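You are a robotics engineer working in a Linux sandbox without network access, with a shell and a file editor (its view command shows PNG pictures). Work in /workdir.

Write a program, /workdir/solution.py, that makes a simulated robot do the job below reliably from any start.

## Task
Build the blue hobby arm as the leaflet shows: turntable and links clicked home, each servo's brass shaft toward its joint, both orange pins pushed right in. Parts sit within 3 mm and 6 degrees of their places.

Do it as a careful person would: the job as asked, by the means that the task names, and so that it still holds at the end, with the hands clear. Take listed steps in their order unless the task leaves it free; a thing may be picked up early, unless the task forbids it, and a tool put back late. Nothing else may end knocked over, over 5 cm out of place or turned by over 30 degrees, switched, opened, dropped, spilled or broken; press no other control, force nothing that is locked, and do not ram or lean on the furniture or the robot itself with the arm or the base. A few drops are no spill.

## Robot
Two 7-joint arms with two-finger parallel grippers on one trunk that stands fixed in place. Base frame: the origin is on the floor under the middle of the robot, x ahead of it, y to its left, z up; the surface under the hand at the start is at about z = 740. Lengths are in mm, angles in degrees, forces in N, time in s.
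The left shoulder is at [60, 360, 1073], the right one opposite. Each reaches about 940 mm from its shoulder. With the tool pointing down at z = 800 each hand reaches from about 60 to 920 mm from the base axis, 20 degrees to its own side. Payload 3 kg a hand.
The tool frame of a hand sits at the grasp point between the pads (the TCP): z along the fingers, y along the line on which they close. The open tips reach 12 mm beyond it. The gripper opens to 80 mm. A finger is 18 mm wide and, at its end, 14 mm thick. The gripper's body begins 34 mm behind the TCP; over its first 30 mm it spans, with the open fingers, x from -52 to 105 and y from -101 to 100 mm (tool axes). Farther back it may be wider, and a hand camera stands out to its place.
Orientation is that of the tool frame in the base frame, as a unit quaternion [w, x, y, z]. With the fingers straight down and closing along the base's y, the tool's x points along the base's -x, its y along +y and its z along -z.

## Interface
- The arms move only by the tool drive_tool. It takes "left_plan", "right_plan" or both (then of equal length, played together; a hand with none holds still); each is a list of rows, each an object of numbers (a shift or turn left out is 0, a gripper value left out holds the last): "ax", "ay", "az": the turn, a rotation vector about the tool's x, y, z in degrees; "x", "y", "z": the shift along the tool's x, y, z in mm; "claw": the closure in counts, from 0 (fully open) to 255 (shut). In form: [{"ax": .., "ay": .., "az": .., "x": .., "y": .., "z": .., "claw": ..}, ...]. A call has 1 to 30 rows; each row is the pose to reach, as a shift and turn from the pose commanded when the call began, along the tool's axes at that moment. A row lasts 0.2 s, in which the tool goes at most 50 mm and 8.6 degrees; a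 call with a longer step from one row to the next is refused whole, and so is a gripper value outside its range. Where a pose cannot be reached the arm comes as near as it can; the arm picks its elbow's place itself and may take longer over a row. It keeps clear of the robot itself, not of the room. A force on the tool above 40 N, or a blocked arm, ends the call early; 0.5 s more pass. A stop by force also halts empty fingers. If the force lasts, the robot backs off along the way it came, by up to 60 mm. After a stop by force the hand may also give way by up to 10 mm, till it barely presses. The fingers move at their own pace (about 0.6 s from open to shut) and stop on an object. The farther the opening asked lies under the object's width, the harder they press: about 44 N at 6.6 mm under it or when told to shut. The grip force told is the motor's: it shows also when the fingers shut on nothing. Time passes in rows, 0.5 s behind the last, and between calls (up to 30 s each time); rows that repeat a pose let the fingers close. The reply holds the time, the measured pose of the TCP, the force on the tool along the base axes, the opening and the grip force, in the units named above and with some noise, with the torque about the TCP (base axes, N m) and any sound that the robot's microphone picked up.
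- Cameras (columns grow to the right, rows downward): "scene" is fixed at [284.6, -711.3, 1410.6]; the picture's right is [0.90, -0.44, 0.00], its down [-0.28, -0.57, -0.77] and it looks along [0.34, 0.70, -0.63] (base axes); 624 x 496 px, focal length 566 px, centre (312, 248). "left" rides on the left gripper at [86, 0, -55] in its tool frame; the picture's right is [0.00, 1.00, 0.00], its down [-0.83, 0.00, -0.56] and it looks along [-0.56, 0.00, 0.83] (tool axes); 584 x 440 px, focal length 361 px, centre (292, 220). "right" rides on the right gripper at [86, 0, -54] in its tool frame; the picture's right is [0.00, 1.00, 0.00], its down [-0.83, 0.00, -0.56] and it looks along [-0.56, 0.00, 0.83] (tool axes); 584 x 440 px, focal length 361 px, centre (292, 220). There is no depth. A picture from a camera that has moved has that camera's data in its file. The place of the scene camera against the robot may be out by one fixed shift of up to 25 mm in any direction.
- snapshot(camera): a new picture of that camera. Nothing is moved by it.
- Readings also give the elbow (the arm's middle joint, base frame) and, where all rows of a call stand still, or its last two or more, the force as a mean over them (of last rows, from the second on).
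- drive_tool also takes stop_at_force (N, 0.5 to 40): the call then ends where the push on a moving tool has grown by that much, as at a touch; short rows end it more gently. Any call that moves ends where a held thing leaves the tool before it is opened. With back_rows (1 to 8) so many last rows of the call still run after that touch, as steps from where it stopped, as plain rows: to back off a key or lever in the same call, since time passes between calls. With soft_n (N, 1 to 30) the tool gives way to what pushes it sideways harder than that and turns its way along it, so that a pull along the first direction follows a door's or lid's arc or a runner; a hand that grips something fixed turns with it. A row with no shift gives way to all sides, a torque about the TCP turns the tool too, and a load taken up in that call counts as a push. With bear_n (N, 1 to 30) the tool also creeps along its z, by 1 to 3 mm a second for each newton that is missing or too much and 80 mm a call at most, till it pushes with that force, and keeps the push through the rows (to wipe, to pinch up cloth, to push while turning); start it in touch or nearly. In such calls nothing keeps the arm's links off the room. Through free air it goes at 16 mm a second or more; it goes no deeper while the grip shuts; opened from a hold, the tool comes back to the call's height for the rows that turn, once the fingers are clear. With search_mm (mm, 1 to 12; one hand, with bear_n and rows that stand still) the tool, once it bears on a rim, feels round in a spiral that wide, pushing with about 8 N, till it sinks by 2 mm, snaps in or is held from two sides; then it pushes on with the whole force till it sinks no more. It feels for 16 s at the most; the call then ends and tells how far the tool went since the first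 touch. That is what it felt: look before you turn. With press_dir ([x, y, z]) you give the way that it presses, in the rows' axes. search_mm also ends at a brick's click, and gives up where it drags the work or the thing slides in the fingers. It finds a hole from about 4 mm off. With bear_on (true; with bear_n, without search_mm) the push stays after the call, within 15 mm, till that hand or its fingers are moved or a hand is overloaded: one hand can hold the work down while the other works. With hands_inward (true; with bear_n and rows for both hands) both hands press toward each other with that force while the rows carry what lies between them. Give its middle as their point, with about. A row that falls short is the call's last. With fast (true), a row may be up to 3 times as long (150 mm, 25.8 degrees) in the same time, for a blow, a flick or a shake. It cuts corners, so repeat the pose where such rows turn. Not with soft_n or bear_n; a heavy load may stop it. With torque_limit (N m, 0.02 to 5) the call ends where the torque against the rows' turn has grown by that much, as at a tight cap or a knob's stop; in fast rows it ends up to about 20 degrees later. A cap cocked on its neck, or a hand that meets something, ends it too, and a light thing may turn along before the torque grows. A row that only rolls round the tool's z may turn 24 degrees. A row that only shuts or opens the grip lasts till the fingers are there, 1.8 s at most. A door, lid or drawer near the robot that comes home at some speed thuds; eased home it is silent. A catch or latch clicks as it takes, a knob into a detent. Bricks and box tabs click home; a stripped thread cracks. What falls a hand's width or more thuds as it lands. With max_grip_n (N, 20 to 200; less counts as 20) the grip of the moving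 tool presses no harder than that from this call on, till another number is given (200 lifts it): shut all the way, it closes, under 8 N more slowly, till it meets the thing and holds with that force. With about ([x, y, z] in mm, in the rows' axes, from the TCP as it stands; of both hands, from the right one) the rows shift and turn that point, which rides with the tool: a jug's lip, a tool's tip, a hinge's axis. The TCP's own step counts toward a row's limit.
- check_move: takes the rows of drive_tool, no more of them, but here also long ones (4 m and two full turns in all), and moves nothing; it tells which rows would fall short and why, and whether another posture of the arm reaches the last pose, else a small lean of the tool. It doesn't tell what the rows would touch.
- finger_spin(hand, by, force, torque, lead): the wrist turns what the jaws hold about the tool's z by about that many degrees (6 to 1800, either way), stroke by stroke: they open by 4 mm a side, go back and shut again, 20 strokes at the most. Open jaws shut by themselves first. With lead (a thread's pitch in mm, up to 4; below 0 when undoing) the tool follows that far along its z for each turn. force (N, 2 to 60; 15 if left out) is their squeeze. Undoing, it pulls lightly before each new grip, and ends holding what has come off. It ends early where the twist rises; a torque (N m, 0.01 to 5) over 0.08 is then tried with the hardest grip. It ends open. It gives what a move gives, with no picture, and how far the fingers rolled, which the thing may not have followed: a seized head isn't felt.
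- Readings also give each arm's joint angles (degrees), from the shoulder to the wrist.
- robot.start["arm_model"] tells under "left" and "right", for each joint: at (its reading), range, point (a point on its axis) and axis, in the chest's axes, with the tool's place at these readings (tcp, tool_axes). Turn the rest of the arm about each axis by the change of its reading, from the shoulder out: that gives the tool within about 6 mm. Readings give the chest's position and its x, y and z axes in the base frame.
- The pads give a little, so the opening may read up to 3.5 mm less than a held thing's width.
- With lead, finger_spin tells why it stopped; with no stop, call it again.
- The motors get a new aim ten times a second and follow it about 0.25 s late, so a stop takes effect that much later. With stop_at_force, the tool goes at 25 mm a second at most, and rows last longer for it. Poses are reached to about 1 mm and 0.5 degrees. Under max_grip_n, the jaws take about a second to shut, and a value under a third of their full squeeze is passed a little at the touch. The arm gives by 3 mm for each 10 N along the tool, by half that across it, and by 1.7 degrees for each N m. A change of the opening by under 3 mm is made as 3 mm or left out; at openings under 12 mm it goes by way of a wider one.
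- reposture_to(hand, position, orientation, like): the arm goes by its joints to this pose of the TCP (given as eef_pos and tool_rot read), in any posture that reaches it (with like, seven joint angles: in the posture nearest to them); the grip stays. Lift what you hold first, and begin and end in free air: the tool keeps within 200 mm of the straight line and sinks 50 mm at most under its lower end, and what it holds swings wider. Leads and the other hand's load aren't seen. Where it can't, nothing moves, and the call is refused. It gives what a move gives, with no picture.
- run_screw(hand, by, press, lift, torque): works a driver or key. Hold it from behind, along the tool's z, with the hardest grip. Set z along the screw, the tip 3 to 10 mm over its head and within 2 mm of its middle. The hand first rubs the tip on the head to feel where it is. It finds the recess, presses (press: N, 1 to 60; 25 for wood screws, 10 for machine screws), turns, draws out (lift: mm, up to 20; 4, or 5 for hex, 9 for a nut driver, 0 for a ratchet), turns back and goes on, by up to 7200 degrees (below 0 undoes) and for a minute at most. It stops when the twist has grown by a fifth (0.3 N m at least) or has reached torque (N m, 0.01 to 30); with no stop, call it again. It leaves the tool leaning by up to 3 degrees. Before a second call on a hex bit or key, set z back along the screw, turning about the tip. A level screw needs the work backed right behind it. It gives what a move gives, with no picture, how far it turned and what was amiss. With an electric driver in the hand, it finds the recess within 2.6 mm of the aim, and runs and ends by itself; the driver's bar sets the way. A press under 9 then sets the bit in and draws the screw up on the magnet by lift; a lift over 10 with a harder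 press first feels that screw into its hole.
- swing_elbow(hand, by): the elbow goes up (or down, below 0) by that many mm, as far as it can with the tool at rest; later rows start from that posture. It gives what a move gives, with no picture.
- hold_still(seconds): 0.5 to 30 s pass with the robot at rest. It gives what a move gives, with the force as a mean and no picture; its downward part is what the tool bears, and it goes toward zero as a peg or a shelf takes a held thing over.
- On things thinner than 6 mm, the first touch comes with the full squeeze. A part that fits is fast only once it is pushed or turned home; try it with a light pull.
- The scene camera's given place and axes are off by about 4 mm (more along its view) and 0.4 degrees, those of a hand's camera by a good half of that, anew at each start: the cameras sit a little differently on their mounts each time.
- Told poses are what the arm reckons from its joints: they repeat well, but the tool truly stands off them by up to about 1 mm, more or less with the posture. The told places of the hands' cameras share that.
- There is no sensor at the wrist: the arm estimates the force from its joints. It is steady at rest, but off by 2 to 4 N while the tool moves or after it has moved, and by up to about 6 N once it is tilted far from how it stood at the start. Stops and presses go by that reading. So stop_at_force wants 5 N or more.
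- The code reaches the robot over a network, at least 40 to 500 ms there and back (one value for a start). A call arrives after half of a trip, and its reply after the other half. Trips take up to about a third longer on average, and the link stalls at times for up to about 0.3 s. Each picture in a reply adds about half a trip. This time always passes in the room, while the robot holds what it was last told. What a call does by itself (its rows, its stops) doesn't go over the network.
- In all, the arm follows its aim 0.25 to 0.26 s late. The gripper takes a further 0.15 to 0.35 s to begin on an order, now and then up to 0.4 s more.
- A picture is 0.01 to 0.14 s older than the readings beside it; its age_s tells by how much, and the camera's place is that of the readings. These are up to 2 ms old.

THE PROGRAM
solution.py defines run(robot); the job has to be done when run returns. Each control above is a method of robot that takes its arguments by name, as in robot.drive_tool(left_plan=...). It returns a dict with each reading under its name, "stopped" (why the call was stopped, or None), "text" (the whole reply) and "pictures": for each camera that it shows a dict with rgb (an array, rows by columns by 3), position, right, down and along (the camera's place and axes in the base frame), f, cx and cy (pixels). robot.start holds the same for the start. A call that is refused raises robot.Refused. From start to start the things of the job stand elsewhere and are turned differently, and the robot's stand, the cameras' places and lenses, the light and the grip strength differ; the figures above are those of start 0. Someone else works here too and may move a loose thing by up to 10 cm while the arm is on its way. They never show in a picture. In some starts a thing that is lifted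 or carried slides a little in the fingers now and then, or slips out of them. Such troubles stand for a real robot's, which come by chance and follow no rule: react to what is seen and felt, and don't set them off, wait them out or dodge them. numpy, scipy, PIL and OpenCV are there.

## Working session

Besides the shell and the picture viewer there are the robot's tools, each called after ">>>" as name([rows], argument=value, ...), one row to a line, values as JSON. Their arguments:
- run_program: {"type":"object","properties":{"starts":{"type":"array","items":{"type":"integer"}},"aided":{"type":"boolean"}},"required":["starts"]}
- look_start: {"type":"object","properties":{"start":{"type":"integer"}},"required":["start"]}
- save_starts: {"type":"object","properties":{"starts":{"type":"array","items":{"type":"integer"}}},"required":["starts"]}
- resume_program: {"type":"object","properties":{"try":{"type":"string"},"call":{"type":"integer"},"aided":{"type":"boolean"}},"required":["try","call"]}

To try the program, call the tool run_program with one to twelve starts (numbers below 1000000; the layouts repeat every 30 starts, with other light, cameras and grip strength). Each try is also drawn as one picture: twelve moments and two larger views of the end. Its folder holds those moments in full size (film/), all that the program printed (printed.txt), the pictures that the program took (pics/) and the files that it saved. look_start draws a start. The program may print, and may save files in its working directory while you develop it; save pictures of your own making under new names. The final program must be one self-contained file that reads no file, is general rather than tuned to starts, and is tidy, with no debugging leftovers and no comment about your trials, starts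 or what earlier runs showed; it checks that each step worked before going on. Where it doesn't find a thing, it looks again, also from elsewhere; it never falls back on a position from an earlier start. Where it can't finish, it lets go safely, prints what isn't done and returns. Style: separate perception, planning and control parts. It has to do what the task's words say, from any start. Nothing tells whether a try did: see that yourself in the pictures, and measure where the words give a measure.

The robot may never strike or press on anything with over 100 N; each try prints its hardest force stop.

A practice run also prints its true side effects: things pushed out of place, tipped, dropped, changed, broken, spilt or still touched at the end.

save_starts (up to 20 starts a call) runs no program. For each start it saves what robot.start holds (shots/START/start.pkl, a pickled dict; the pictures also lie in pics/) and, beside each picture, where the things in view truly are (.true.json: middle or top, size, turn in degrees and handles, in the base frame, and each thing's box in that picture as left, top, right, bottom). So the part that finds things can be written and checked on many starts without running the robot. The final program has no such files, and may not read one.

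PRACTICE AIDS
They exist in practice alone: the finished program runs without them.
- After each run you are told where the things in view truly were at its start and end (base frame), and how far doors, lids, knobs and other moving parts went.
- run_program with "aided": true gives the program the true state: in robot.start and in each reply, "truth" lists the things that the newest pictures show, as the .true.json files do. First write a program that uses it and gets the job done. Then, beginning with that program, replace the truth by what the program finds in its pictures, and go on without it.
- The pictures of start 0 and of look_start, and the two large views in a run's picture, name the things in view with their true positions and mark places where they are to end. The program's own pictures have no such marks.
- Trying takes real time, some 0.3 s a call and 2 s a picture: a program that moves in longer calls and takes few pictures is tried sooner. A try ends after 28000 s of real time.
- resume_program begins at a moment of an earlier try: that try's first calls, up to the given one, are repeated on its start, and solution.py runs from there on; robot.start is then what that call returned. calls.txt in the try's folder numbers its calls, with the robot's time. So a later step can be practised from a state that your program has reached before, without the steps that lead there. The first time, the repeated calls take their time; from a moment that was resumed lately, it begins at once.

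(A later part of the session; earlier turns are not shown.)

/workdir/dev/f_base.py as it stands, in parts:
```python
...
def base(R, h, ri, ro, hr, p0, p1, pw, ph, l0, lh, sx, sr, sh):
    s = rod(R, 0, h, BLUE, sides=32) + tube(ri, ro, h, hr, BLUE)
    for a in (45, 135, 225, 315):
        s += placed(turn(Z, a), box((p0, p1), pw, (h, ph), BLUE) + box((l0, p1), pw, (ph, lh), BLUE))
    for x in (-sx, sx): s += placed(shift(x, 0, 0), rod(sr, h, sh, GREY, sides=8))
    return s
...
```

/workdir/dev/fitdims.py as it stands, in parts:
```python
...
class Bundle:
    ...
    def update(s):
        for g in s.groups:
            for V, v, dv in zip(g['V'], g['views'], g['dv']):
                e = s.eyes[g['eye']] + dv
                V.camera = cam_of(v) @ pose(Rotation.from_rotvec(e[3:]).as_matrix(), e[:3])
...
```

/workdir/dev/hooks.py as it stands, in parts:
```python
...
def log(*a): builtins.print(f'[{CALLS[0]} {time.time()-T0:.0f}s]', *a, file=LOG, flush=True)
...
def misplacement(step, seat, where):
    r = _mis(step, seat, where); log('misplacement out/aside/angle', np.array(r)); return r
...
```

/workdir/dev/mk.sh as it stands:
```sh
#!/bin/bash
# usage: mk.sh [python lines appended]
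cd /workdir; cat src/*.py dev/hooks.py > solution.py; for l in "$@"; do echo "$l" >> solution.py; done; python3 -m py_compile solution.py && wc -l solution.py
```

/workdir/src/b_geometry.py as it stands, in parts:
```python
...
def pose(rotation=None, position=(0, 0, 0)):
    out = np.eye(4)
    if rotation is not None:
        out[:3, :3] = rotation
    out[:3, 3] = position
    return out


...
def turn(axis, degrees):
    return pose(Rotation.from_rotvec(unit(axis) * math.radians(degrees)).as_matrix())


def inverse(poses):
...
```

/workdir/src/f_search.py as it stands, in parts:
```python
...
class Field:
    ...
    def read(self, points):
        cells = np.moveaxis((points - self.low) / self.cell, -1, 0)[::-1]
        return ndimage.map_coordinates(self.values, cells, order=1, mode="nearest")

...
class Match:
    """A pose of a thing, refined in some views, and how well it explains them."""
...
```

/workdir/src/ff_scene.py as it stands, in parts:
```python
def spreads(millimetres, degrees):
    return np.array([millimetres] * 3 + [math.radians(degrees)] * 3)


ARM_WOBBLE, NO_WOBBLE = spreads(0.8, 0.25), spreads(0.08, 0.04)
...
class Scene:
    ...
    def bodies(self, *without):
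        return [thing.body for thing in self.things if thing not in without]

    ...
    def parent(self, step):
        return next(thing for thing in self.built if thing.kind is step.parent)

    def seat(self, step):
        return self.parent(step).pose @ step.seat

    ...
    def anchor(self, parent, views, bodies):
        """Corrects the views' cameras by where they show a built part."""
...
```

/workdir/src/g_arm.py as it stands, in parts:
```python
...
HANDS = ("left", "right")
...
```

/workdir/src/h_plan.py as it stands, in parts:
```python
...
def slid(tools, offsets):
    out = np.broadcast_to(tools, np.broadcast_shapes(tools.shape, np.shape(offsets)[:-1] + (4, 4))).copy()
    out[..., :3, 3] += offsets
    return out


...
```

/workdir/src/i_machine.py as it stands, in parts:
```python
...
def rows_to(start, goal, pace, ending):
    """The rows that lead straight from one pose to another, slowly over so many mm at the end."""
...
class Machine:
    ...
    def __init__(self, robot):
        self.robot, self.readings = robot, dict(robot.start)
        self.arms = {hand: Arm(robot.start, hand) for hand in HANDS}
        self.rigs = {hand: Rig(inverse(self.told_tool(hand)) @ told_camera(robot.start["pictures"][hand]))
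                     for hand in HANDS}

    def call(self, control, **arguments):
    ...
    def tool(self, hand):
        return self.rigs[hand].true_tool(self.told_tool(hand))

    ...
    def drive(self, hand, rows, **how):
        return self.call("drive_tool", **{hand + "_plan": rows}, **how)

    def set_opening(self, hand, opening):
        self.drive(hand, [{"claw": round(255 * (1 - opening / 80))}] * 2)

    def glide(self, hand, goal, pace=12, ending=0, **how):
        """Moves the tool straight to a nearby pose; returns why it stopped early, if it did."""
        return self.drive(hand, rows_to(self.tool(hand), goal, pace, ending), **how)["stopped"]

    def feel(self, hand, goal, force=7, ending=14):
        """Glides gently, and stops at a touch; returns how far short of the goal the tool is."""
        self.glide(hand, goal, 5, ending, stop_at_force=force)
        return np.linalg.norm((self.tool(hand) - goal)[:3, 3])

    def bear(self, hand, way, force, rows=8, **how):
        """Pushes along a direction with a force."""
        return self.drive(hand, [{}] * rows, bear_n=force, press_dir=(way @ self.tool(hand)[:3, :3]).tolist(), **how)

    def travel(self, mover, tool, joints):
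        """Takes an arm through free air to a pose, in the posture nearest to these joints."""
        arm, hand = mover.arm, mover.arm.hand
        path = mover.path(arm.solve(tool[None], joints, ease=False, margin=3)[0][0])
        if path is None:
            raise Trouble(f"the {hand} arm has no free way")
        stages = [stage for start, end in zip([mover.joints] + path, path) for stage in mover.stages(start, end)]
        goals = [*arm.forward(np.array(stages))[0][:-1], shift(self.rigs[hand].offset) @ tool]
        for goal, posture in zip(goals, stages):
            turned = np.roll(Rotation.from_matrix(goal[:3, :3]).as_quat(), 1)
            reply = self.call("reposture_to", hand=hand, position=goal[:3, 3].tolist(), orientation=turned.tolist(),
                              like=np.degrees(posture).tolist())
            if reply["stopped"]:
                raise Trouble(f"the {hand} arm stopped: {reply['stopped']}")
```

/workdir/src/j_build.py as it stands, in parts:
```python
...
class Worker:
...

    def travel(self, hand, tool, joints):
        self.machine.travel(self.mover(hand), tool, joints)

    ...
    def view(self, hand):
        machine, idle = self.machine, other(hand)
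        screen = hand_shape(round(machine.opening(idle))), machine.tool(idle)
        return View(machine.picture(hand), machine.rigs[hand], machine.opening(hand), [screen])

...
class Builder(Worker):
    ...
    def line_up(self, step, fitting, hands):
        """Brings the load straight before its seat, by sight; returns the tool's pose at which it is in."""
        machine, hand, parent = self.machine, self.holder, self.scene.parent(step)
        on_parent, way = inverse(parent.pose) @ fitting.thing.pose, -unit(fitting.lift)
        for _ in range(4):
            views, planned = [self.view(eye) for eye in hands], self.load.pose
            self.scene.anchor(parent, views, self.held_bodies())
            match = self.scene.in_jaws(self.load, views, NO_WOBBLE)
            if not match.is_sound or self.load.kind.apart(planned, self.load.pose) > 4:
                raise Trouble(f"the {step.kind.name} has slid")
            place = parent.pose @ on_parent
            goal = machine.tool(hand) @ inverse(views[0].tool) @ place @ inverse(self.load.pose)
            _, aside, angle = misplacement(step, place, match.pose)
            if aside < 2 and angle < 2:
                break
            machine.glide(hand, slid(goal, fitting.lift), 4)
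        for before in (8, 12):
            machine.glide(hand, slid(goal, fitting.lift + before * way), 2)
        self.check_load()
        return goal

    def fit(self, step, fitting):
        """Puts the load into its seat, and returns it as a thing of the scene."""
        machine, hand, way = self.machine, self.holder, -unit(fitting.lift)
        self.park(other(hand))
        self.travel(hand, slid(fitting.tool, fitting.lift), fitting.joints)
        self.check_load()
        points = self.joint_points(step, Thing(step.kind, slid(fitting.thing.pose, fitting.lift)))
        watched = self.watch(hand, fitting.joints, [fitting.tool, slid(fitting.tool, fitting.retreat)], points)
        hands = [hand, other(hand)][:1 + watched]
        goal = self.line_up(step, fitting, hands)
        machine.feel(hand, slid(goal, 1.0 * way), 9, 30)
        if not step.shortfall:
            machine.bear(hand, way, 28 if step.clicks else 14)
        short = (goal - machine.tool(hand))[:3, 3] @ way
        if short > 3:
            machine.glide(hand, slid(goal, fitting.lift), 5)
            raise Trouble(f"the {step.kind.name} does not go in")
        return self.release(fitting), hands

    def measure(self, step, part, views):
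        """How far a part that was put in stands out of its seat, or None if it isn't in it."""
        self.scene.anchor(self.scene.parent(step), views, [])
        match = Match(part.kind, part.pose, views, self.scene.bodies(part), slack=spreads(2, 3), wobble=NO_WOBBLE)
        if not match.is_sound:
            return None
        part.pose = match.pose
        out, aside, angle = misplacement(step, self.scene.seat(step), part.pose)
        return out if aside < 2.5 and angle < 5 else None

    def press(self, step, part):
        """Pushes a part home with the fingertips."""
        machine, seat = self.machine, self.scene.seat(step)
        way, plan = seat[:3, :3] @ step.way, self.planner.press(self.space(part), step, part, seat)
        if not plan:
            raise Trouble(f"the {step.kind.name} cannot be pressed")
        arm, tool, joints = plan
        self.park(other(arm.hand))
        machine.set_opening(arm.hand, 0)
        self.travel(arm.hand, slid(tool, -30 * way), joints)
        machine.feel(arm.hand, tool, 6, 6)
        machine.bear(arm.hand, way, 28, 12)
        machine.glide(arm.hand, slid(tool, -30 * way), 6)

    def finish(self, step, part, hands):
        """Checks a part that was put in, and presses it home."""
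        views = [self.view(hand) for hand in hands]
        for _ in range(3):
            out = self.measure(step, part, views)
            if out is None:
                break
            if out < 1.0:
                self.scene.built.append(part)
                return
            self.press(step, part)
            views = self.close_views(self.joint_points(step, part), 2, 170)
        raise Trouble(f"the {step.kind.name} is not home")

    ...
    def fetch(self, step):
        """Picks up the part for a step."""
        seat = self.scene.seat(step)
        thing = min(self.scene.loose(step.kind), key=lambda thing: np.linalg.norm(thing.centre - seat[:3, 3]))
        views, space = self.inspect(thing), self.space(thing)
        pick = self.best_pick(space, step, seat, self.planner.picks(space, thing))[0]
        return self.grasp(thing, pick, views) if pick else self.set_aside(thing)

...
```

```bash
cd /workdir && cat > /tmp/exp.py <<'E'
def wrench(b,h,F0,M0):
    r=b.machine.readings; F=-(np.array(r[h+'_ft_force'])-F0); M=-(np.array(r[h+'_ft_torque'])-M0)
    c=b.scene.base.pose[:3,3]+30*Z; lever=(b.machine.tool(h)[:3,3]-c)/1000
    log('   on work F',F,'Mtcp',M,'M',M+np.cross(lever,F))
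def EXPERIMENT(b):
    m=b.machine; h='right'; R=m.tool(h)[:3,:3]
    T=m.tool(h); T[:3,3]=(603.3,-12.8,945); m.glide(h,T); m.set_opening(h,0); T=T@turn(Z,90); T[2,3]=925; m.glide(h,T,5); R=m.tool(h)[:3,:3]
    F0,M0=np.array(m.readings[h+'_ft_force']),np.array(m.readings[h+'_ft_torque'])
    for d in [(0,0,-1.5)]*8+[(0,-0.5,0)]*14:
        r=m.drive(h,[dict(zip('xyz',(np.array(d)@R).tolist()))]*3); wrench(b,h,F0,M0)
        if 'pop' in r['text']: break
RESUME='/workdir/runs/016_start25/cp222.pkl'
E
dev/mk.sh "$(cat /tmp/exp.py)"
```

```text
2465 solution.py
```

>>> resume_program(try="016_start25", call=222)

```text
start 25: the program ran to its end; ended at 484 s after 3 calls; force stops 0; side effects: none; picture: runs/021_start25/film.png
truly, at the start (base frame, mm): base motor middle [447.0, -136.0, 755.0], turned 140.0 degrees; ring bearing middle [483.0, 111.0, 745.0], turned 131.0 degrees; large servo middle [716.0, 46.0, 760.0], turned -57.0 degrees; small servo middle [510.0, 37.0, 752.0], turned -64.0 degrees; gripper palm middle [614.0, -132.0, 756.0], turned 140.0 degrees; gripper finger middle [493.0, -335.0, 749.0], turned -70.0 degrees; gripper finger middle [487.0, -22.0, 749.0], turned 63.0 degrees; joint pin middle [535.0, -113.0, 748.0], turned -103.0 degrees; joint pin middle [535.0, -192.0, 748.0], turned -93.0 degrees; turntable middle [646.0, 182.0, 766.0], turned -61.0 degrees; upper arm link middle [757.0, -50.0, 812.0], turned -87.0 degrees; forearm link middle [749.0, -182.0, 764.0], turned -87.0 degrees; finger stand middle [565.0, -255.0, 747.0], turned -90.0 degrees; target cup middle [545.0, -410.0, 762.0], turned 90.0 degrees; target cup middle [655.0, -410.0, 762.0], turned 90.0 degrees; screw pack middle [555.0, 445.0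, 748.0], turned -98.0 degrees
truly, at the end (base frame, mm): ring bearing middle [620.0, 15.0, 765.0], turned 150.0 degrees; large servo middle [638.0, 15.0, 796.0], turned -90.0 degrees; small servo middle [510.0, 37.0, 752.0], turned -64.0 degrees; gripper palm middle [344.0, -57.0, 756.0], turned 30.0 degrees; gripper finger middle [493.0, -335.0, 749.0], turned -70.0 degrees; gripper finger middle [344.0, 87.0, 749.0], turned 60.0 degrees; joint pin middle [535.0, -113.0, 748.0], turned -103.0 degrees; joint pin middle [535.0, -192.0, 748.0], turned -93.0 degrees; turntable middle [620.0, 15.0, 796.0], turned -90.0 degrees; upper arm link middle [619.0, -2.0, 843.0], turned -90.0 degrees; forearm link middle [749.0, -182.0, 764.0], turned -87.0 degrees; link stand middle [748.0, -165.0, 753.0], turned -87.0 degrees; screw pack middle [555.0, 445.0, 748.0], turned -98.0 degrees; finger stand middle [565.0, -255.0, 747.0], turned -90.0 degrees; hobby arm leaflet middle [922.0, -61.0, 873.0], turned -91.0 degrees; white spares box right front ear middle [519.0, 553.0, 741.0], turned to -0.0 degrees (shut 90.0, open 0.0)
truly, parts that move: white spares box right front ear turns from 90 (shut) to 0 (open) degrees: -0 at the start, -0 to -0 on the way, -0 at the end
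224 calls 2s; )
  File "solution.py", line 1864, in call
    raise Trouble(f"the robot refused a move: {refusal}") from None
<run_path>.Trouble: the robot refused a move: the rows must be a list of 1 to 30 entries
```

```bash
cd /workdir/runs/021_start25 && cut -d']' -f2- log.txt | tr -s ' ' | sed 's/ F \[.*\] w 0.0//' | paste - -
```

```text
 drive r {} [603.8, -12.9, 946.0] F [0.0, 0.5, -0.9] w 45.6 	 drive r {} [603.5, -12.7, 946.0] 
 Traceback (most recent call last):	 File "solution.py", line 2446, in run
 EXPERIMENT(b) if EXPERIMENT else b.assemble()	 ~~~~~~~~~~^^^
 File "solution.py", line 2460, in EXPERIMENT	=(603.3,-12.8,945); m.glide(h,T); m.set_opening(h,0); T=T@turn(Z,90); T[2,3]=925; m.glide(h,T,5); R=m.tool(h)[:3,:3]
 ~~~~~~~^^^^^^^	 File "solution.py", line 1892, in glide
	 ~~~~~~~~~~^^^^^^^^^^^^^^^^^^^^^^^^^^^^^^^^^^^^^^^^^^^^^^^^^^^^^^^^^^^
 File "solution.py", line 1885, in drive	 return self.call("drive_tool", **{hand + "_plan": rows}, **how)
 ~~~~~~~~~^^^^^^^^^^^^^^^^^^^^^^^^^^^^^^^^^^^^^^^^^^^^^^^	 File "solution.py", line 2363, in g
 r = f(self, *a, **k)	 File "solution.py", line 1864, in call
 raise Trouble(f"the robot refused a move: {refusal}") from None	<run_path>.Trouble: the robot refused a move: the rows must be a list of 1 to 30 entries
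	
```

```bash
cd /workdir && sed -i 's/T=T@turn(Z,90); T\[2,3\]=925/T=T@turn(Z,90); m.glide(h,T); T[2,3]=925/' /tmp/exp.py && dev/mk.sh "$(cat /tmp/exp.py)"
```

```text
2465 solution.py
```

>>> resume_program(try="016_start25", call=222)

```text
start 25: the program ran to its end; ended at 518 s after 26 calls; force stops 0; side effects: wa upper is still touched; picture: runs/022_start25/film.png
truly, at the start (base frame, mm): base motor middle [447.0, -136.0, 755.0], turned 140.0 degrees; ring bearing middle [483.0, 111.0, 745.0], turned 131.0 degrees; large servo middle [716.0, 46.0, 760.0], turned -57.0 degrees; small servo middle [510.0, 37.0, 752.0], turned -64.0 degrees; gripper palm middle [614.0, -132.0, 756.0], turned 140.0 degrees; gripper finger middle [493.0, -335.0, 749.0], turned -70.0 degrees; gripper finger middle [487.0, -22.0, 749.0], turned 63.0 degrees; joint pin middle [535.0, -113.0, 748.0], turned -103.0 degrees; joint pin middle [535.0, -192.0, 748.0], turned -93.0 degrees; turntable middle [646.0, 182.0, 766.0], turned -61.0 degrees; upper arm link middle [757.0, -50.0, 812.0], turned -87.0 degrees; forearm link middle [749.0, -182.0, 764.0], turned -87.0 degrees; finger stand middle [565.0, -255.0, 747.0], turned -90.0 degrees; target cup middle [545.0, -410.0, 762.0], turned 90.0 degrees; target cup middle [655.0, -410.0, 762.0], turned 90.0 degrees; screw pack middle [555.0, 445.0, 748.0], turned -98.0 degrees
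truly, at the end (base frame, mm): ring bearing middle [620.0, 15.0, 765.0], turned 150.0 degrees; large servo middle [638.0, 15.0, 796.0], turned -90.0 degrees; small servo middle [510.0, 37.0, 752.0], turned -64.0 degrees; gripper palm middle [344.0, -57.0, 756.0], turned 30.0 degrees; gripper finger middle [493.0, -335.0, 749.0], turned -70.0 degrees; gripper finger middle [344.0, 87.0, 749.0], turned 60.0 degrees; joint pin middle [535.0, -113.0, 748.0], turned -103.0 degrees; joint pin middle [535.0, -192.0, 748.0], turned -93.0 degrees; turntable middle [620.0, 15.0, 796.0], turned -90.0 degrees; upper arm link middle [619.0, -2.0, 843.0], turned -90.0 degrees; forearm link middle [749.0, -182.0, 764.0], turned -87.0 degrees; link stand middle [748.0, -165.0, 753.0], turned -87.0 degrees; finger stand middle [565.0, -255.0, 747.0], turned -90.0 degrees; hobby arm leaflet middle [922.0, -61.0, 873.0], turned -91.0 degrees; target cup middle [655.0, -410.0, 762.0], turned 90.0 degrees; target cup middle [545.0, -410.0, 762.0], turned 90.0 degrees
248 calls 21s;
```

```bash
cd /workdir/runs/022_start25 && cut -d']' -f2- log.txt | tr -s ' ' | sed 's/ F \[.*\] w 0.0//' | paste - -
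```

```text
 drive r {} [603.8, -12.9, 946.0] F [0.0, 0.5, -0.9] w 45.6 	 drive r {} [603.5, -12.7, 946.0] 
 drive r {} [603.9, -12.8, 945.2] 	 drive r {} [602.9, -13.0, 925.2] 
 drive r {} [602.8, -13.1, 922.9] 	 on work F [-0.1 -0. -0.8] Mtcp [-0. 0.09 -0.03] M [ 0.02 0.06 -0.03]
 drive r {} [603.0, -13.0, 921.9] 	 on work F [-0.1 0.3 -0. ] Mtcp [ 0.03 -0.07 -0.04] M [-0.02 -0.09 -0.05]
 drive r {} [603.2, -13.1, 921.6] 	 on work F [ 1. 0.9 -3.9] Mtcp [ 0.08 -0.16 -0.09] M [ 0.05 -0.07 -0.08]
 drive r {} [603.3, -13.1, 921.6] 	 on work F [ 1.4 1.4 -5.8] Mtcp [ 0.07 -0.2 -0.09] M [ 0.02 -0.08 -0.07]
 drive r {} [603.3, -13.1, 921.6] 	 on work F [ 2. 1.8 -7.8] Mtcp [ 0.07 -0.23 -0.09] M [ 0.02 -0.05 -0.06]
 drive r {} [603.4, -13.1, 921.6] 	 on work F [ 3.3 2.6 -11.4] Mtcp [ 0.08 -0.28 -0.09] M [ 0.01 0.04 -0.04]
 drive r {} [603.4, -13.1, 921.6] 	 on work F [ 4.2 3.3 -13.4] Mtcp [ 0.07 -0.28 -0.1 ] M [-0.05 0.14 -0.03]
 drive r {} [603.4, -13.1, 921.5] 	 on work F [ 5.3 4.2 -17.1] Mtcp [ 0.09 -0.32 -0.11] M [-0.06 0.21 -0.03]
 drive r {} [603.5, -13.2, 921.5] 	 on work F [ 5.3 4.2 -16.9] Mtcp [ 0.08 -0.31 -0.11] M [-0.08 0.23 -0.03]
 drive r {} [603.4, -13.3, 921.5] 	 on work F [ 4.3 2. -16.7] Mtcp [ 0.09 -0.31 -0.09] M [0.26 0.08 0. ]
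 drive r {} [603.4, -13.3, 921.5] 	 on work F [ 4.3 2.2 -16.5] Mtcp [ 0.07 -0.31 -0.09] M [ 0.21 0.08 -0. ]
 drive r {} [603.3, -13.5, 921.5] 	 on work F [ 3.3 -0.2 -16.2] Mtcp [ 0.04 -0.29 -0.06] M [ 0.53 -0.05 0.04]
 drive r {} [603.3, -13.5, 921.5] 	 on work F [ 3.4 -0.3 -16.2] Mtcp [ 0.06 -0.27 -0.06] M [ 0.57 -0.01 0.04]
 drive r {} [603.3, -13.5, 921.5] 	 on work F [ 3.2 -0.1 -16.3] Mtcp [ 0.04 -0.3 -0.07] M [ 0.52 -0.07 0.02]
 drive r {} [603.1, -13.7, 921.8] 	 on work F [ 1.5 -2.5 -15.3] Mtcp [-0.02 -0.31 -0.03] M [ 0.8 -0.33 0.05]
 drive r {} [603.1, -13.7, 921.8] 	 on work F [ 1.7 -2.6 -15.4] Mtcp [-0. -0.28 -0.04] M [ 0.84 -0.27 0.05]
 drive r {} [603.0, -13.7, 921.7] 	 on work F [ 0.6 -5.3 -14.9] Mtcp [-0.01 -0.26 0.02] M [ 1.22 -0.41 0.12]
 drive r {} [603.0, -13.8, 921.7] 	 on work F [ 0.6 -4.8 -14.9] Mtcp [-0.03 -0.26 -0. ] M [ 1.13 -0.41 0.1 ]
 drive r {} [603.1, -13.8, 921.7] 	 on work F [ 1.4 -6.9 -14.8] Mtcp [-0.05 -0.28 0.01] M [ 1.42 -0.31 0.16]
 drive r {} [603.1, -13.8, 921.7] 	 on work F [ 1.5 -6.9 -14.5] Mtcp [-0.06 -0.25 0.03] M [ 1.41 -0.26 0.18]
 drive r {} [603.1, -13.8, 921.7] 	 on work F [ 0.6 -8.8 -14.4] Mtcp [-0.07 -0.26 -0. ] M [ 1.68 -0.4 0.16]
 drive r {} [603.1, -13.9, 921.7] 	 on work F [ 0.8 -8.7 -14.2] Mtcp [-0.09 -0.25 0.03] M [ 1.64 -0.36 0.19]
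```

```bash
cd /workdir && cat > /tmp/exp.py <<'E'
def EXPERIMENT(b):
    m=b.machine; h='right'
    T=m.tool(h); T[:3,3]=(603.3,-12.8,945); m.glide(h,T); m.set_opening(h,0); T=T@turn(Z,90); m.glide(h,T); R=m.tool(h)[:3,:3]
    def at(*p): return pose(T[:3,:3],p)
    def step(d): 
        r=m.robot.drive_tool(right_plan=[dict(zip('xyz',(np.array(d)@R).tolist()))]*3); m.readings.update(r); return -(np.array(r[h+'_ft_force'])-F0),'pop' in r['text']
    for start,down,d in (((603.3,-12.8,924),14,(1,0,0)),((603.3,14,905),0,(0,-1,0)),((603.3,-12.8,924),6,(0,-1,0)),((603.3,-39.5,905),0,(0,1,0)),((574,-12.8,900),0,(1,0,0))):
        m.glide(h,at(*start[:2],945)); m.glide(h,at(*start),5); F0=np.array(m.readings[h+'_ft_force']); F=np.zeros(3); hist=[]; pop=False
        while -F[2]<down: F,pop=step((0,0,-1.2))
        for i in range(24):
            if pop or F@d>11: break
            hist.append(F.round(1).tolist()); F,pop=step(0.5*np.array(d))
        log('R',start,down,d,'POP' if pop else 'held',hist[-4:],F)
        m.glide(h,slid(m.tool(h),-np.array(d)*0.5*i*(down>0)-3*np.array(d)*(down==0)+Z*down*0.4),3); m.glide(h,at(*m.tool(h)[:2,3],945),5)
        if pop:
            m.glide(h,at(603.3,-12.8,945)); m.glide(h,at(603.3,-12.8,924),5); m.bear(h,-Z,28); m.glide(h,at(603.3,-12.8,945),5)
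RESUME='/workdir/runs/016_start25/cp222.pkl'
E
dev/mk.sh "$(cat /tmp/exp.py)"
```

```text
2470 solution.py
```

>>> resume_program(try="016_start25", call=222)

```text
start 25: the program ran to its end; ended at 657 s after 125 calls; force stops 1, the hardest at 40 N; side effects: none; picture: runs/023_start25/film.png
truly, at the start (base frame, mm): base motor middle [447.0, -136.0, 755.0], turned 140.0 degrees; ring bearing middle [483.0, 111.0, 745.0], turned 131.0 degrees; large servo middle [716.0, 46.0, 760.0], turned -57.0 degrees; small servo middle [510.0, 37.0, 752.0], turned -64.0 degrees; gripper palm middle [614.0, -132.0, 756.0], turned 140.0 degrees; gripper finger middle [493.0, -335.0, 749.0], turned -70.0 degrees; gripper finger middle [487.0, -22.0, 749.0], turned 63.0 degrees; joint pin middle [535.0, -113.0, 748.0], turned -103.0 degrees; joint pin middle [535.0, -192.0, 748.0], turned -93.0 degrees; turntable middle [646.0, 182.0, 766.0], turned -61.0 degrees; upper arm link middle [757.0, -50.0, 812.0], turned -87.0 degrees; forearm link middle [749.0, -182.0, 764.0], turned -87.0 degrees; finger stand middle [565.0, -255.0, 747.0], turned -90.0 degrees; target cup middle [545.0, -410.0, 762.0], turned 90.0 degrees; target cup middle [655.0, -410.0, 762.0], turned 90.0 degrees; screw pack middle [555.0, 445.0, 748.0], turned -98.0 degrees
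truly, at the end (base frame, mm): ring bearing middle [621.0, 15.0, 765.0], turned 151.0 degrees; large servo middle [638.0, 19.0, 797.0], turned -75.0 degrees; small servo middle [510.0, 37.0, 752.0], turned -64.0 degrees; gripper palm middle [344.0, -57.0, 756.0], turned 30.0 degrees; gripper finger middle [493.0, -335.0, 749.0], turned -70.0 degrees; gripper finger middle [344.0, 87.0, 749.0], turned 60.0 degrees; joint pin middle [535.0, -113.0, 748.0], turned -103.0 degrees; joint pin middle [535.0, -192.0, 748.0], turned -93.0 degrees; turntable middle [620.0, 15.0, 797.0], turned -75.0 degrees; upper arm link middle [624.0, -2.0, 844.0], turned -75.0 degrees; forearm link middle [749.0, -182.0, 764.0], turned -87.0 degrees; link stand middle [748.0, -165.0, 753.0], turned -87.0 degrees; finger stand middle [565.0, -255.0, 747.0], turned -90.0 degrees; hobby arm leaflet middle [922.0, -61.0, 873.0], turned -91.0 degrees; target cup middle [545.0, -410.0, 762.0], turned 90.0 degrees; target cup middle [655.0, -410.0, 762.0], turned 90.0 degrees
249 calls 85s;
```

```bash
cd /workdir/runs/023_start25 && cut -d']' -f2- log.txt | tr -s ' ' | grep -E "^ R|heard|bear"
```

```text
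 R (603.3, -12.8, 924) 14 (1, 0, 0) held [[6.1, 3.4, -14.6], [7.4, 5.6, -15.2], [10.4, 6.9, -16.1], [10.2, 6.8, -15.7]] [ 13. 6.8 -16.2]
 R (603.3, 14, 905) 0 (0, -1, 0) POP [[-1.0, -0.4, -0.2], [0.5, -2.3, -0.6], [-0.9, -3.6, 0.4], [-1.1, -3.5, 0.2]] [-1.5 -1.1 -0.3]
 drive r {'bear_n': 28} [605.0, -12.6, 921.9] F [0.8, 1.2, 0.8] w 3.8 stops so far: 1, the hardest at 40 N|stopped in row 5 (right hand): the force on the tool passed its limit at 40 N (the readings are from after the stop); 
 R (603.3, -12.8, 924) 6 (0, -1, 0) held [[1.2, -0.5, -4.4], [1.2, -0.6, -4.7], [1.4, -0.7, -4.7], [1.0, -0.6, -4.6]] [ 0.4 -0.3 -4.9]
 R (603.3, -39.5, 905) 0 (0, 1, 0) held [[0.6, 2.3, -1.3], [0.7, 2.5, -1.9], [1.5, 3.2, -2.9], [1.1, 2.8, -2.6]] [ 1. 3.1 -2.9]
 R (574, -12.8, 900) 0 (1, 0, 0) held [[0.8, -1.1, 1.1], [-0.0, -1.3, 2.0], [-0.2, -1.4, 2.1], [0.1, -1.9, 3.0]] [ 0.2 -1.9 3.2]
```

```bash
cd /workdir && python3 - <<'E'
p='src/i_machine.py'; s=open(p).read()
s=s.replace('''                     for hand in HANDS}

    def call(''','''                     for hand in HANDS}
        self.landings = {hand: [] for hand in HANDS}

    def call(''')
a=s.index('    def glide('); b=s.index('    def travel(')
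s=s[:a]+'''    def glide(self, hand, goal, pace=12, ending=0, **how):
        """Moves the tool straight to a nearby pose. The arm lands a little beside its aim, each time
        otherwise, so the move starts from where the last few landings put it on average."""
        start, landings = self.tool(hand), self.landings[hand]
        if landings:
            start[:3, 3] = np.mean(landings, 0)
        stopped = self.drive(hand, rows_to(start, goal, pace, ending), **how)["stopped"]
        moved = [] if stopped else [landing + (goal - start)[:3, 3] for landing in landings[-3:]]
        self.landings[hand] = moved + [self.tool(hand)[:3, 3]]

    def feel(self, hand, goal, force=7, ending=14):
        """Glides gently, and stops at a touch; returns how far short of the goal the tool is."""
        self.glide(hand, goal, 5, ending, stop_at_force=force)
        return np.linalg.norm((self.tool(hand) - goal)[:3, 3])

    def bear(self, hand, way, force, rows=8):
        """Pushes along a direction with a force; returns whether something snapped in."""
        self.landings[hand] = []
        reply = self.drive(hand, [{}] * rows, bear_n=force, press_dir=(way @ self.tool(hand)[:3, :3]).tolist())
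        return "snap" in reply["text"]

'''+s[b:]
s=s.replace('''        for goal, posture in zip(goals, stages):
''','''        self.landings[hand] = []
        for goal, posture in zip(goals, stages):
''')
open(p,'w').write(s)

p='src/j_build.py'; s=open(p).read()
s=s.replace('''        for before in (8, 12):
''','''        for before in (4, 7, 10, 12.5):
''')
s=s.replace('''        machine.feel(hand, slid(goal, 1.0 * way), 9, 30)
        if not step.shortfall:
            machine.bear(hand, way, 28 if step.clicks else 14)
''','''        machine.feel(hand, slid(goal, -0.5 * way), 6, 30)
        if step.clicks and (goal - machine.tool(hand))[:3, 3] @ way < 4:
            machine.bear(hand, way, 28)
''')
a=s.index('        machine.feel(arm.hand, tool, 6, 6)'); b=s.index('    def finish(')
s=s[:a]+'''        view = self.view(arm.hand)
        self.scene.anchor(self.scene.parent(step), [view], [])
        tool = machine.tool(arm.hand) @ inverse(view.tool) @ tool
        for before in (14, 8, 3):
            machine.glide(arm.hand, slid(tool, -before * way), 4)
        out = (seat - part.pose)[:3, 3] @ way
        machine.feel(arm.hand, slid(tool, (0 if step.clicks else out - 0.5) * way), 6)
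        if step.clicks:
            machine.bear(arm.hand, way, 28, 12)
        machine.glide(arm.hand, slid(tool, -30 * way), 6)

'''+s[b:]
open(p,'w').write(s)
E
dev/mk.sh "RESUME='/workdir/runs/016_start25/cp233.pkl'; MAX_TROUBLES=2"
```

```text
2471 solution.py
```

>>> resume_program(try="016_start25", call=233)

```text
start 25: the program ran to its end; ended at 577 s after 38 calls; force stops 0; side effects: none; picture: runs/024_start25/film.png
truly, at the start (base frame, mm): base motor middle [447.0, -136.0, 755.0], turned 140.0 degrees; ring bearing middle [483.0, 111.0, 745.0], turned 131.0 degrees; large servo middle [716.0, 46.0, 760.0], turned -57.0 degrees; small servo middle [510.0, 37.0, 752.0], turned -64.0 degrees; gripper palm middle [614.0, -132.0, 756.0], turned 140.0 degrees; gripper finger middle [493.0, -335.0, 749.0], turned -70.0 degrees; gripper finger middle [487.0, -22.0, 749.0], turned 63.0 degrees; joint pin middle [535.0, -113.0, 748.0], turned -103.0 degrees; joint pin middle [535.0, -192.0, 748.0], turned -93.0 degrees; turntable middle [646.0, 182.0, 766.0], turned -61.0 degrees; upper arm link middle [757.0, -50.0, 812.0], turned -87.0 degrees; forearm link middle [749.0, -182.0, 764.0], turned -87.0 degrees; finger stand middle [565.0, -255.0, 747.0], turned -90.0 degrees; target cup middle [545.0, -410.0, 762.0], turned 90.0 degrees; target cup middle [655.0, -410.0, 762.0], turned 90.0 degrees; screw pack middle [555.0, 445.0, 748.0], turned -98.0 degrees
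truly, at the end (base frame, mm): large servo middle [638.0, 15.0, 796.0], turned -90.0 degrees; small servo middle [510.0, 37.0, 752.0], turned -64.0 degrees; gripper palm middle [344.0, -57.0, 756.0], turned 30.0 degrees; gripper finger middle [493.0, -335.0, 749.0], turned -70.0 degrees; gripper finger middle [344.0, 87.0, 749.0], turned 60.0 degrees; joint pin middle [595.0, 15.0, 806.0], turned -91.0 degrees; joint pin middle [535.0, -192.0, 748.0], turned -93.0 degrees; turntable middle [620.0, 15.0, 796.0], turned -90.0 degrees; upper arm link middle [619.0, -2.0, 843.0], turned -90.0 degrees; forearm link middle [749.0, -182.0, 764.0], turned -87.0 degrees; link stand middle [748.0, -165.0, 753.0], turned -87.0 degrees; finger stand middle [565.0, -255.0, 747.0], turned -90.0 degrees; hobby arm leaflet middle [922.0, -61.0, 873.0], turned -91.0 degrees; target cup middle [545.0, -490.0, 762.0], turned 90.0 degrees; screw pack middle [555.0, 445.0, 748.0], turned -98.0 degrees
271 calls 48s; press; 268:the joint pin is not home.; 271:the joint pin is not where it was.
```

```bash
cd /workdir/runs/024_start25 && cut -c1-200 log.txt | tr -s ' ' | grep -v "drive . {} .*[0-9] $" | grep -v CHECK
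```

```text
[233 9s] FIT joint pin right grip [-10. -0. -12.] w16 tilt 47 open 30 cost 0.9+0.6 at [572.6 22.8 813.5]
[238 15s] anchor turntable sup 0.69 [0.79, 0.67] like 0.96 n 729 wob [0.4, 0.4] [0.2, -0.0, 0.4, 0.1, 0.0, 0.2]
[238 15s] in_jaws sup 0.80 [0.89, 0.69] like 0.80 n 108 wob [0.0, 0.0] [1.5, 0.2, -0.3, -0.4, 0.2, -0.3]
[238 15s] misplacement out/aside/angle [35.08 0.66 0.3 ]
[242 20s] goal [573.5 22.3 814. ]
[243 22s] drive r {'stop_at_force': 6} [573.3, 22.2, 813.3] F [1.2, 0.6, 0.8] w 14.4 
[245 24s] drive r {'stop_at_force': 12} [558.5, 59.7, 850.6] F [1.7, 0.9, 1.5] w 29.6 
[247 25s] anchor turntable sup 0.68 [0.68, 0.68] like 0.97 n 1071 wob [0.3, 0.2] [0.1, -0.1, 0.0, 0.0, 0.0, -0.1]
[247 25s] misplacement out/aside/angle [6.68 0.95 3.66]
[247 25s] measure 6.675601284461296
[247 25s] PRESS
[253 31s] anchor turntable sup 0.85 [0.85] like 0.98 n 462 wob [0.3] [0.1, -0.2, 0.0, 0.1, -0.1, 0.0]
[257 33s] drive r {'stop_at_force': 6} [559.1, 13.3, 802.6] F [1.8, 1.8, -0.2] w 0.0 
[268 44s] anchor turntable sup 0.72 [0.68, 0.76] like 0.96 n 969 wob [0.3, 0.4] [-0.2, 0.0, -0.1, 0.3, 0.0, -0.1]
[268 45s] measure None
[268 45s] PRINT Trying again: the joint pin is not home.
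[271 48s] review joint pin None [0.0, -0.0, -0.0, 0.0, 0.0, 0.0]
[271 48s] PRINT Trying again: the joint pin is not where it was.
```

View /workdir/runs/024_start25/o268_measure.jpg

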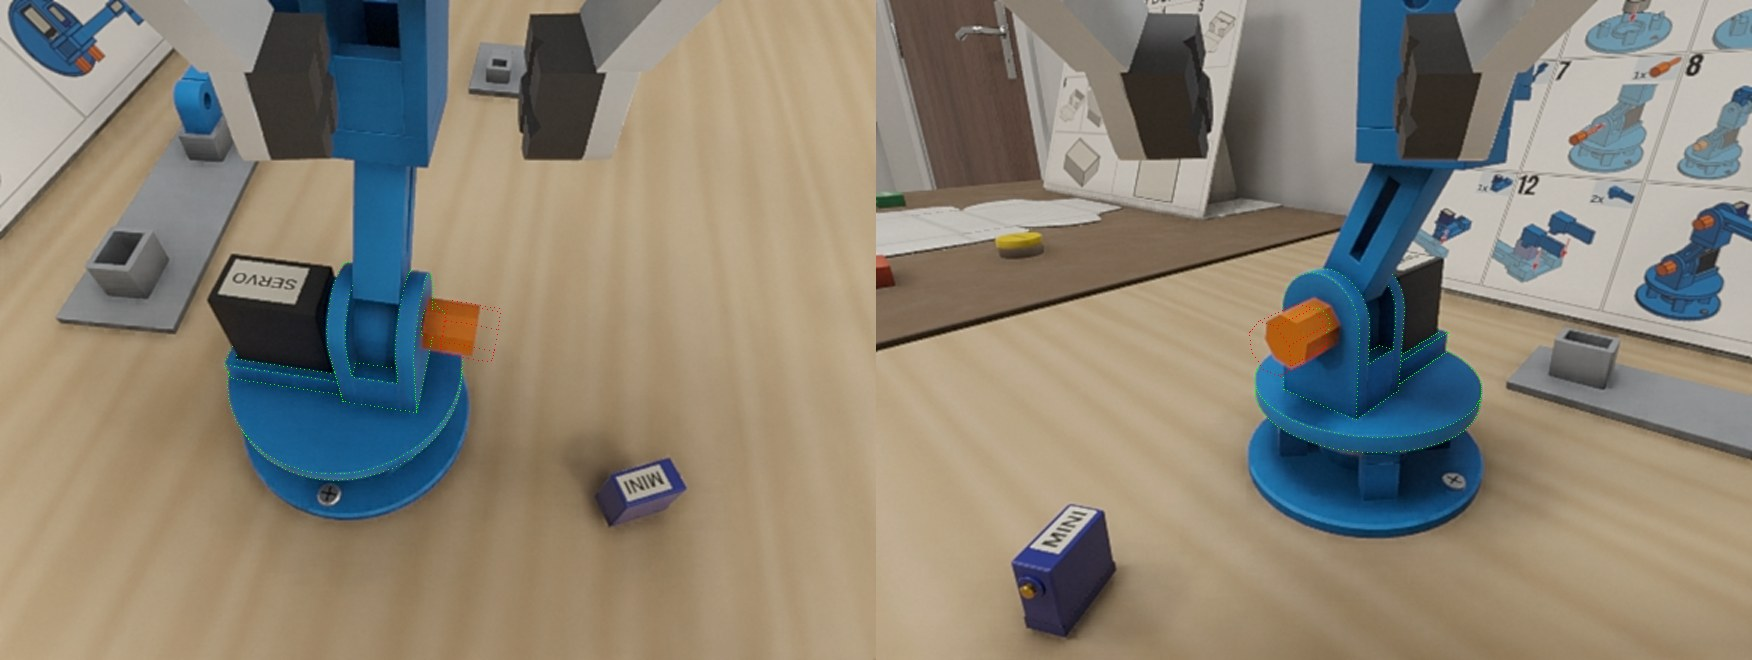

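View /workdir/runs/024_start25/o247_measure.jpg

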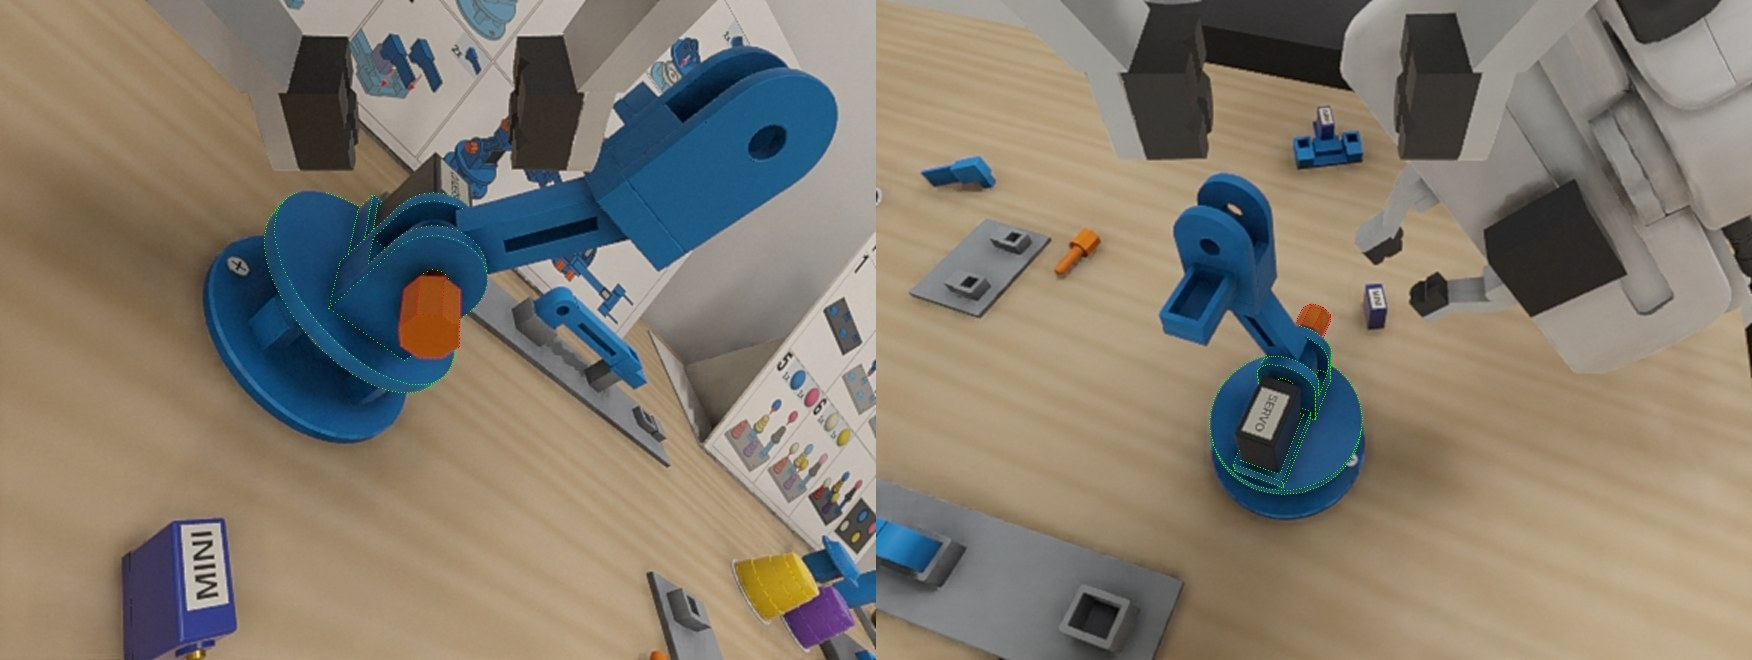

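```bash
cd /workdir && python3 - <<'E'
p='src/j_build.py'; s=open(p).read()
old=s[s.index("        match = Match(part.kind, part.pose, views, self.scene.bodies(part), slack=spreads(2, 3)"):s.index("        if not match.is_sound:\n            return None\n        part.pose")]
s=s.replace(old,'''        seat = self.scene.seat(step)
        guesses = [slid(part.pose, (seat - part.pose)[:3, 3] * share) for share in (0, 1)]
        match = max((Match(part.kind, guess, views, self.scene.bodies(part), slack=spreads(2, 3), wobble=NO_WOBBLE)
                     for guess in guesses), key=lambda match: match.merit)
''').replace("misplacement(step, self.scene.seat(step), part.pose)","misplacement(step, seat, part.pose)")
open(p,'w').write(s)
E
cat > dev/lg.sh <<'E'
#!/bin/bash
# compact log of the latest (or given) run
d=${1:-$(ls -d /workdir/runs/*/ | tail -1)}; [ -d "$d" ] || d=$(ls -d /workdir/runs/${1}_*/ | tail -1)
echo $d; cut -c1-220 $d/log.txt | tr -s ' ' | grep -v "drive . {} .*[0-9] $" | grep -v CHECK | sed -e 's/ [0-9]*s\]/]/' -e "s/{'stop_at_force': \([0-9]*\)}/s\1/" -e 's/misplacement out.aside.angle/mis/' -e 's/-0\.0/0/g; s/0\.0\b/0/g; s/, / /g' | grep -v "] measure [-0-9]"
E
chmod +x dev/lg.sh; dev/mk.sh "RESUME='/workdir/runs/016_start25/cp233.pkl'; MAX_TROUBLES=2"
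```

```text
2474 solution.py
```

>>> resume_program(try="016_start25", call=233)

```text
start 25: the program ran to its end; ended at 986 s after 250 calls; force stops 0; side effects: none; picture: runs/025_start25/film.png
truly, at the start (base frame, mm): base motor middle [447.0, -136.0, 755.0], turned 140.0 degrees; ring bearing middle [483.0, 111.0, 745.0], turned 131.0 degrees; large servo middle [716.0, 46.0, 760.0], turned -57.0 degrees; small servo middle [510.0, 37.0, 752.0], turned -64.0 degrees; gripper palm middle [614.0, -132.0, 756.0], turned 140.0 degrees; gripper finger middle [493.0, -335.0, 749.0], turned -70.0 degrees; gripper finger middle [487.0, -22.0, 749.0], turned 63.0 degrees; joint pin middle [535.0, -113.0, 748.0], turned -103.0 degrees; joint pin middle [535.0, -192.0, 748.0], turned -93.0 degrees; turntable middle [646.0, 182.0, 766.0], turned -61.0 degrees; upper arm link middle [757.0, -50.0, 812.0], turned -87.0 degrees; forearm link middle [749.0, -182.0, 764.0], turned -87.0 degrees; finger stand middle [565.0, -255.0, 747.0], turned -90.0 degrees; target cup middle [545.0, -410.0, 762.0], turned 90.0 degrees; target cup middle [655.0, -410.0, 762.0], turned 90.0 degrees; screw pack middle [555.0, 445.0, 748.0], turned -98.0 degrees
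truly, at the end (base frame, mm): large servo middle [638.0, 16.0, 797.0], turned -87.0 degrees; small servo middle [633.0, -12.0, 888.0], turned -87.0 degrees; gripper palm middle [344.0, -57.0, 756.0], turned 30.0 degrees; gripper finger middle [493.0, -335.0, 749.0], turned -70.0 degrees; gripper finger middle [344.0, 87.0, 749.0], turned 60.0 degrees; joint pin middle [595.0, 15.0, 807.0], turned -92.0 degrees; joint pin middle [596.0, -14.0, 895.0], turned -88.0 degrees; turntable middle [620.0, 16.0, 797.0], turned -87.0 degrees; upper arm link middle [620.0, -1.0, 844.0], turned -87.0 degrees; forearm link middle [608.0, -61.0, 885.0], turned -87.0 degrees; link stand middle [748.0, -165.0, 753.0], turned -87.0 degrees; finger stand middle [565.0, -255.0, 747.0], turned -90.0 degrees; hobby arm leaflet middle [922.0, -61.0, 873.0], turned -91.0 degrees; target cup middle [655.0, -410.0, 762.0], turned 90.0 degrees; target cup middle [545.0, -410.0, 762.0], turned 90.0 degrees; white spares box inner wall middle [461.0, 660.0, 741.0], turned to -0.0 degrees (shut 90.0, open 0.0)
truly, parts that move: white spares box inner wall turns from 90 (shut) to 0 (open) degrees: -0 at the start, -0 to -0 on the way, -0 at the end; white spares box wall top turns from 90 (shut) to 0 (open) degrees: -0 at the start, -0 to -0 on the way, -0 at the end; white spares box right front ear turns from 90 (shut) to 0 (open) degrees: -0 at the start, -0 to -0 on the way, -0 at the end; white spares box right side turns from 90 (shut) to 0 (open) degrees: -0 at the start, -0 to -0 on the way, -0 at the end; white spares box right back ear turns from 90 (shut) to 0 (open) degrees: 0 at the start, 0 to 0 on the way, 0 at the end; white spares box front wall turns from 90 (shut) to 0 (open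) degrees: -0 at the start, -0 to -0 on the way, -0 at the end; white spares box right lid wing turns from 90 (shut) to 0 (open) degrees: 0 at the start, 0 to 0 on the way, 0 at the end
483 calls 252s; press; press; press; press; press; 419:the small servo is not home.; press; press; press; 483:the small servo is not home.
```

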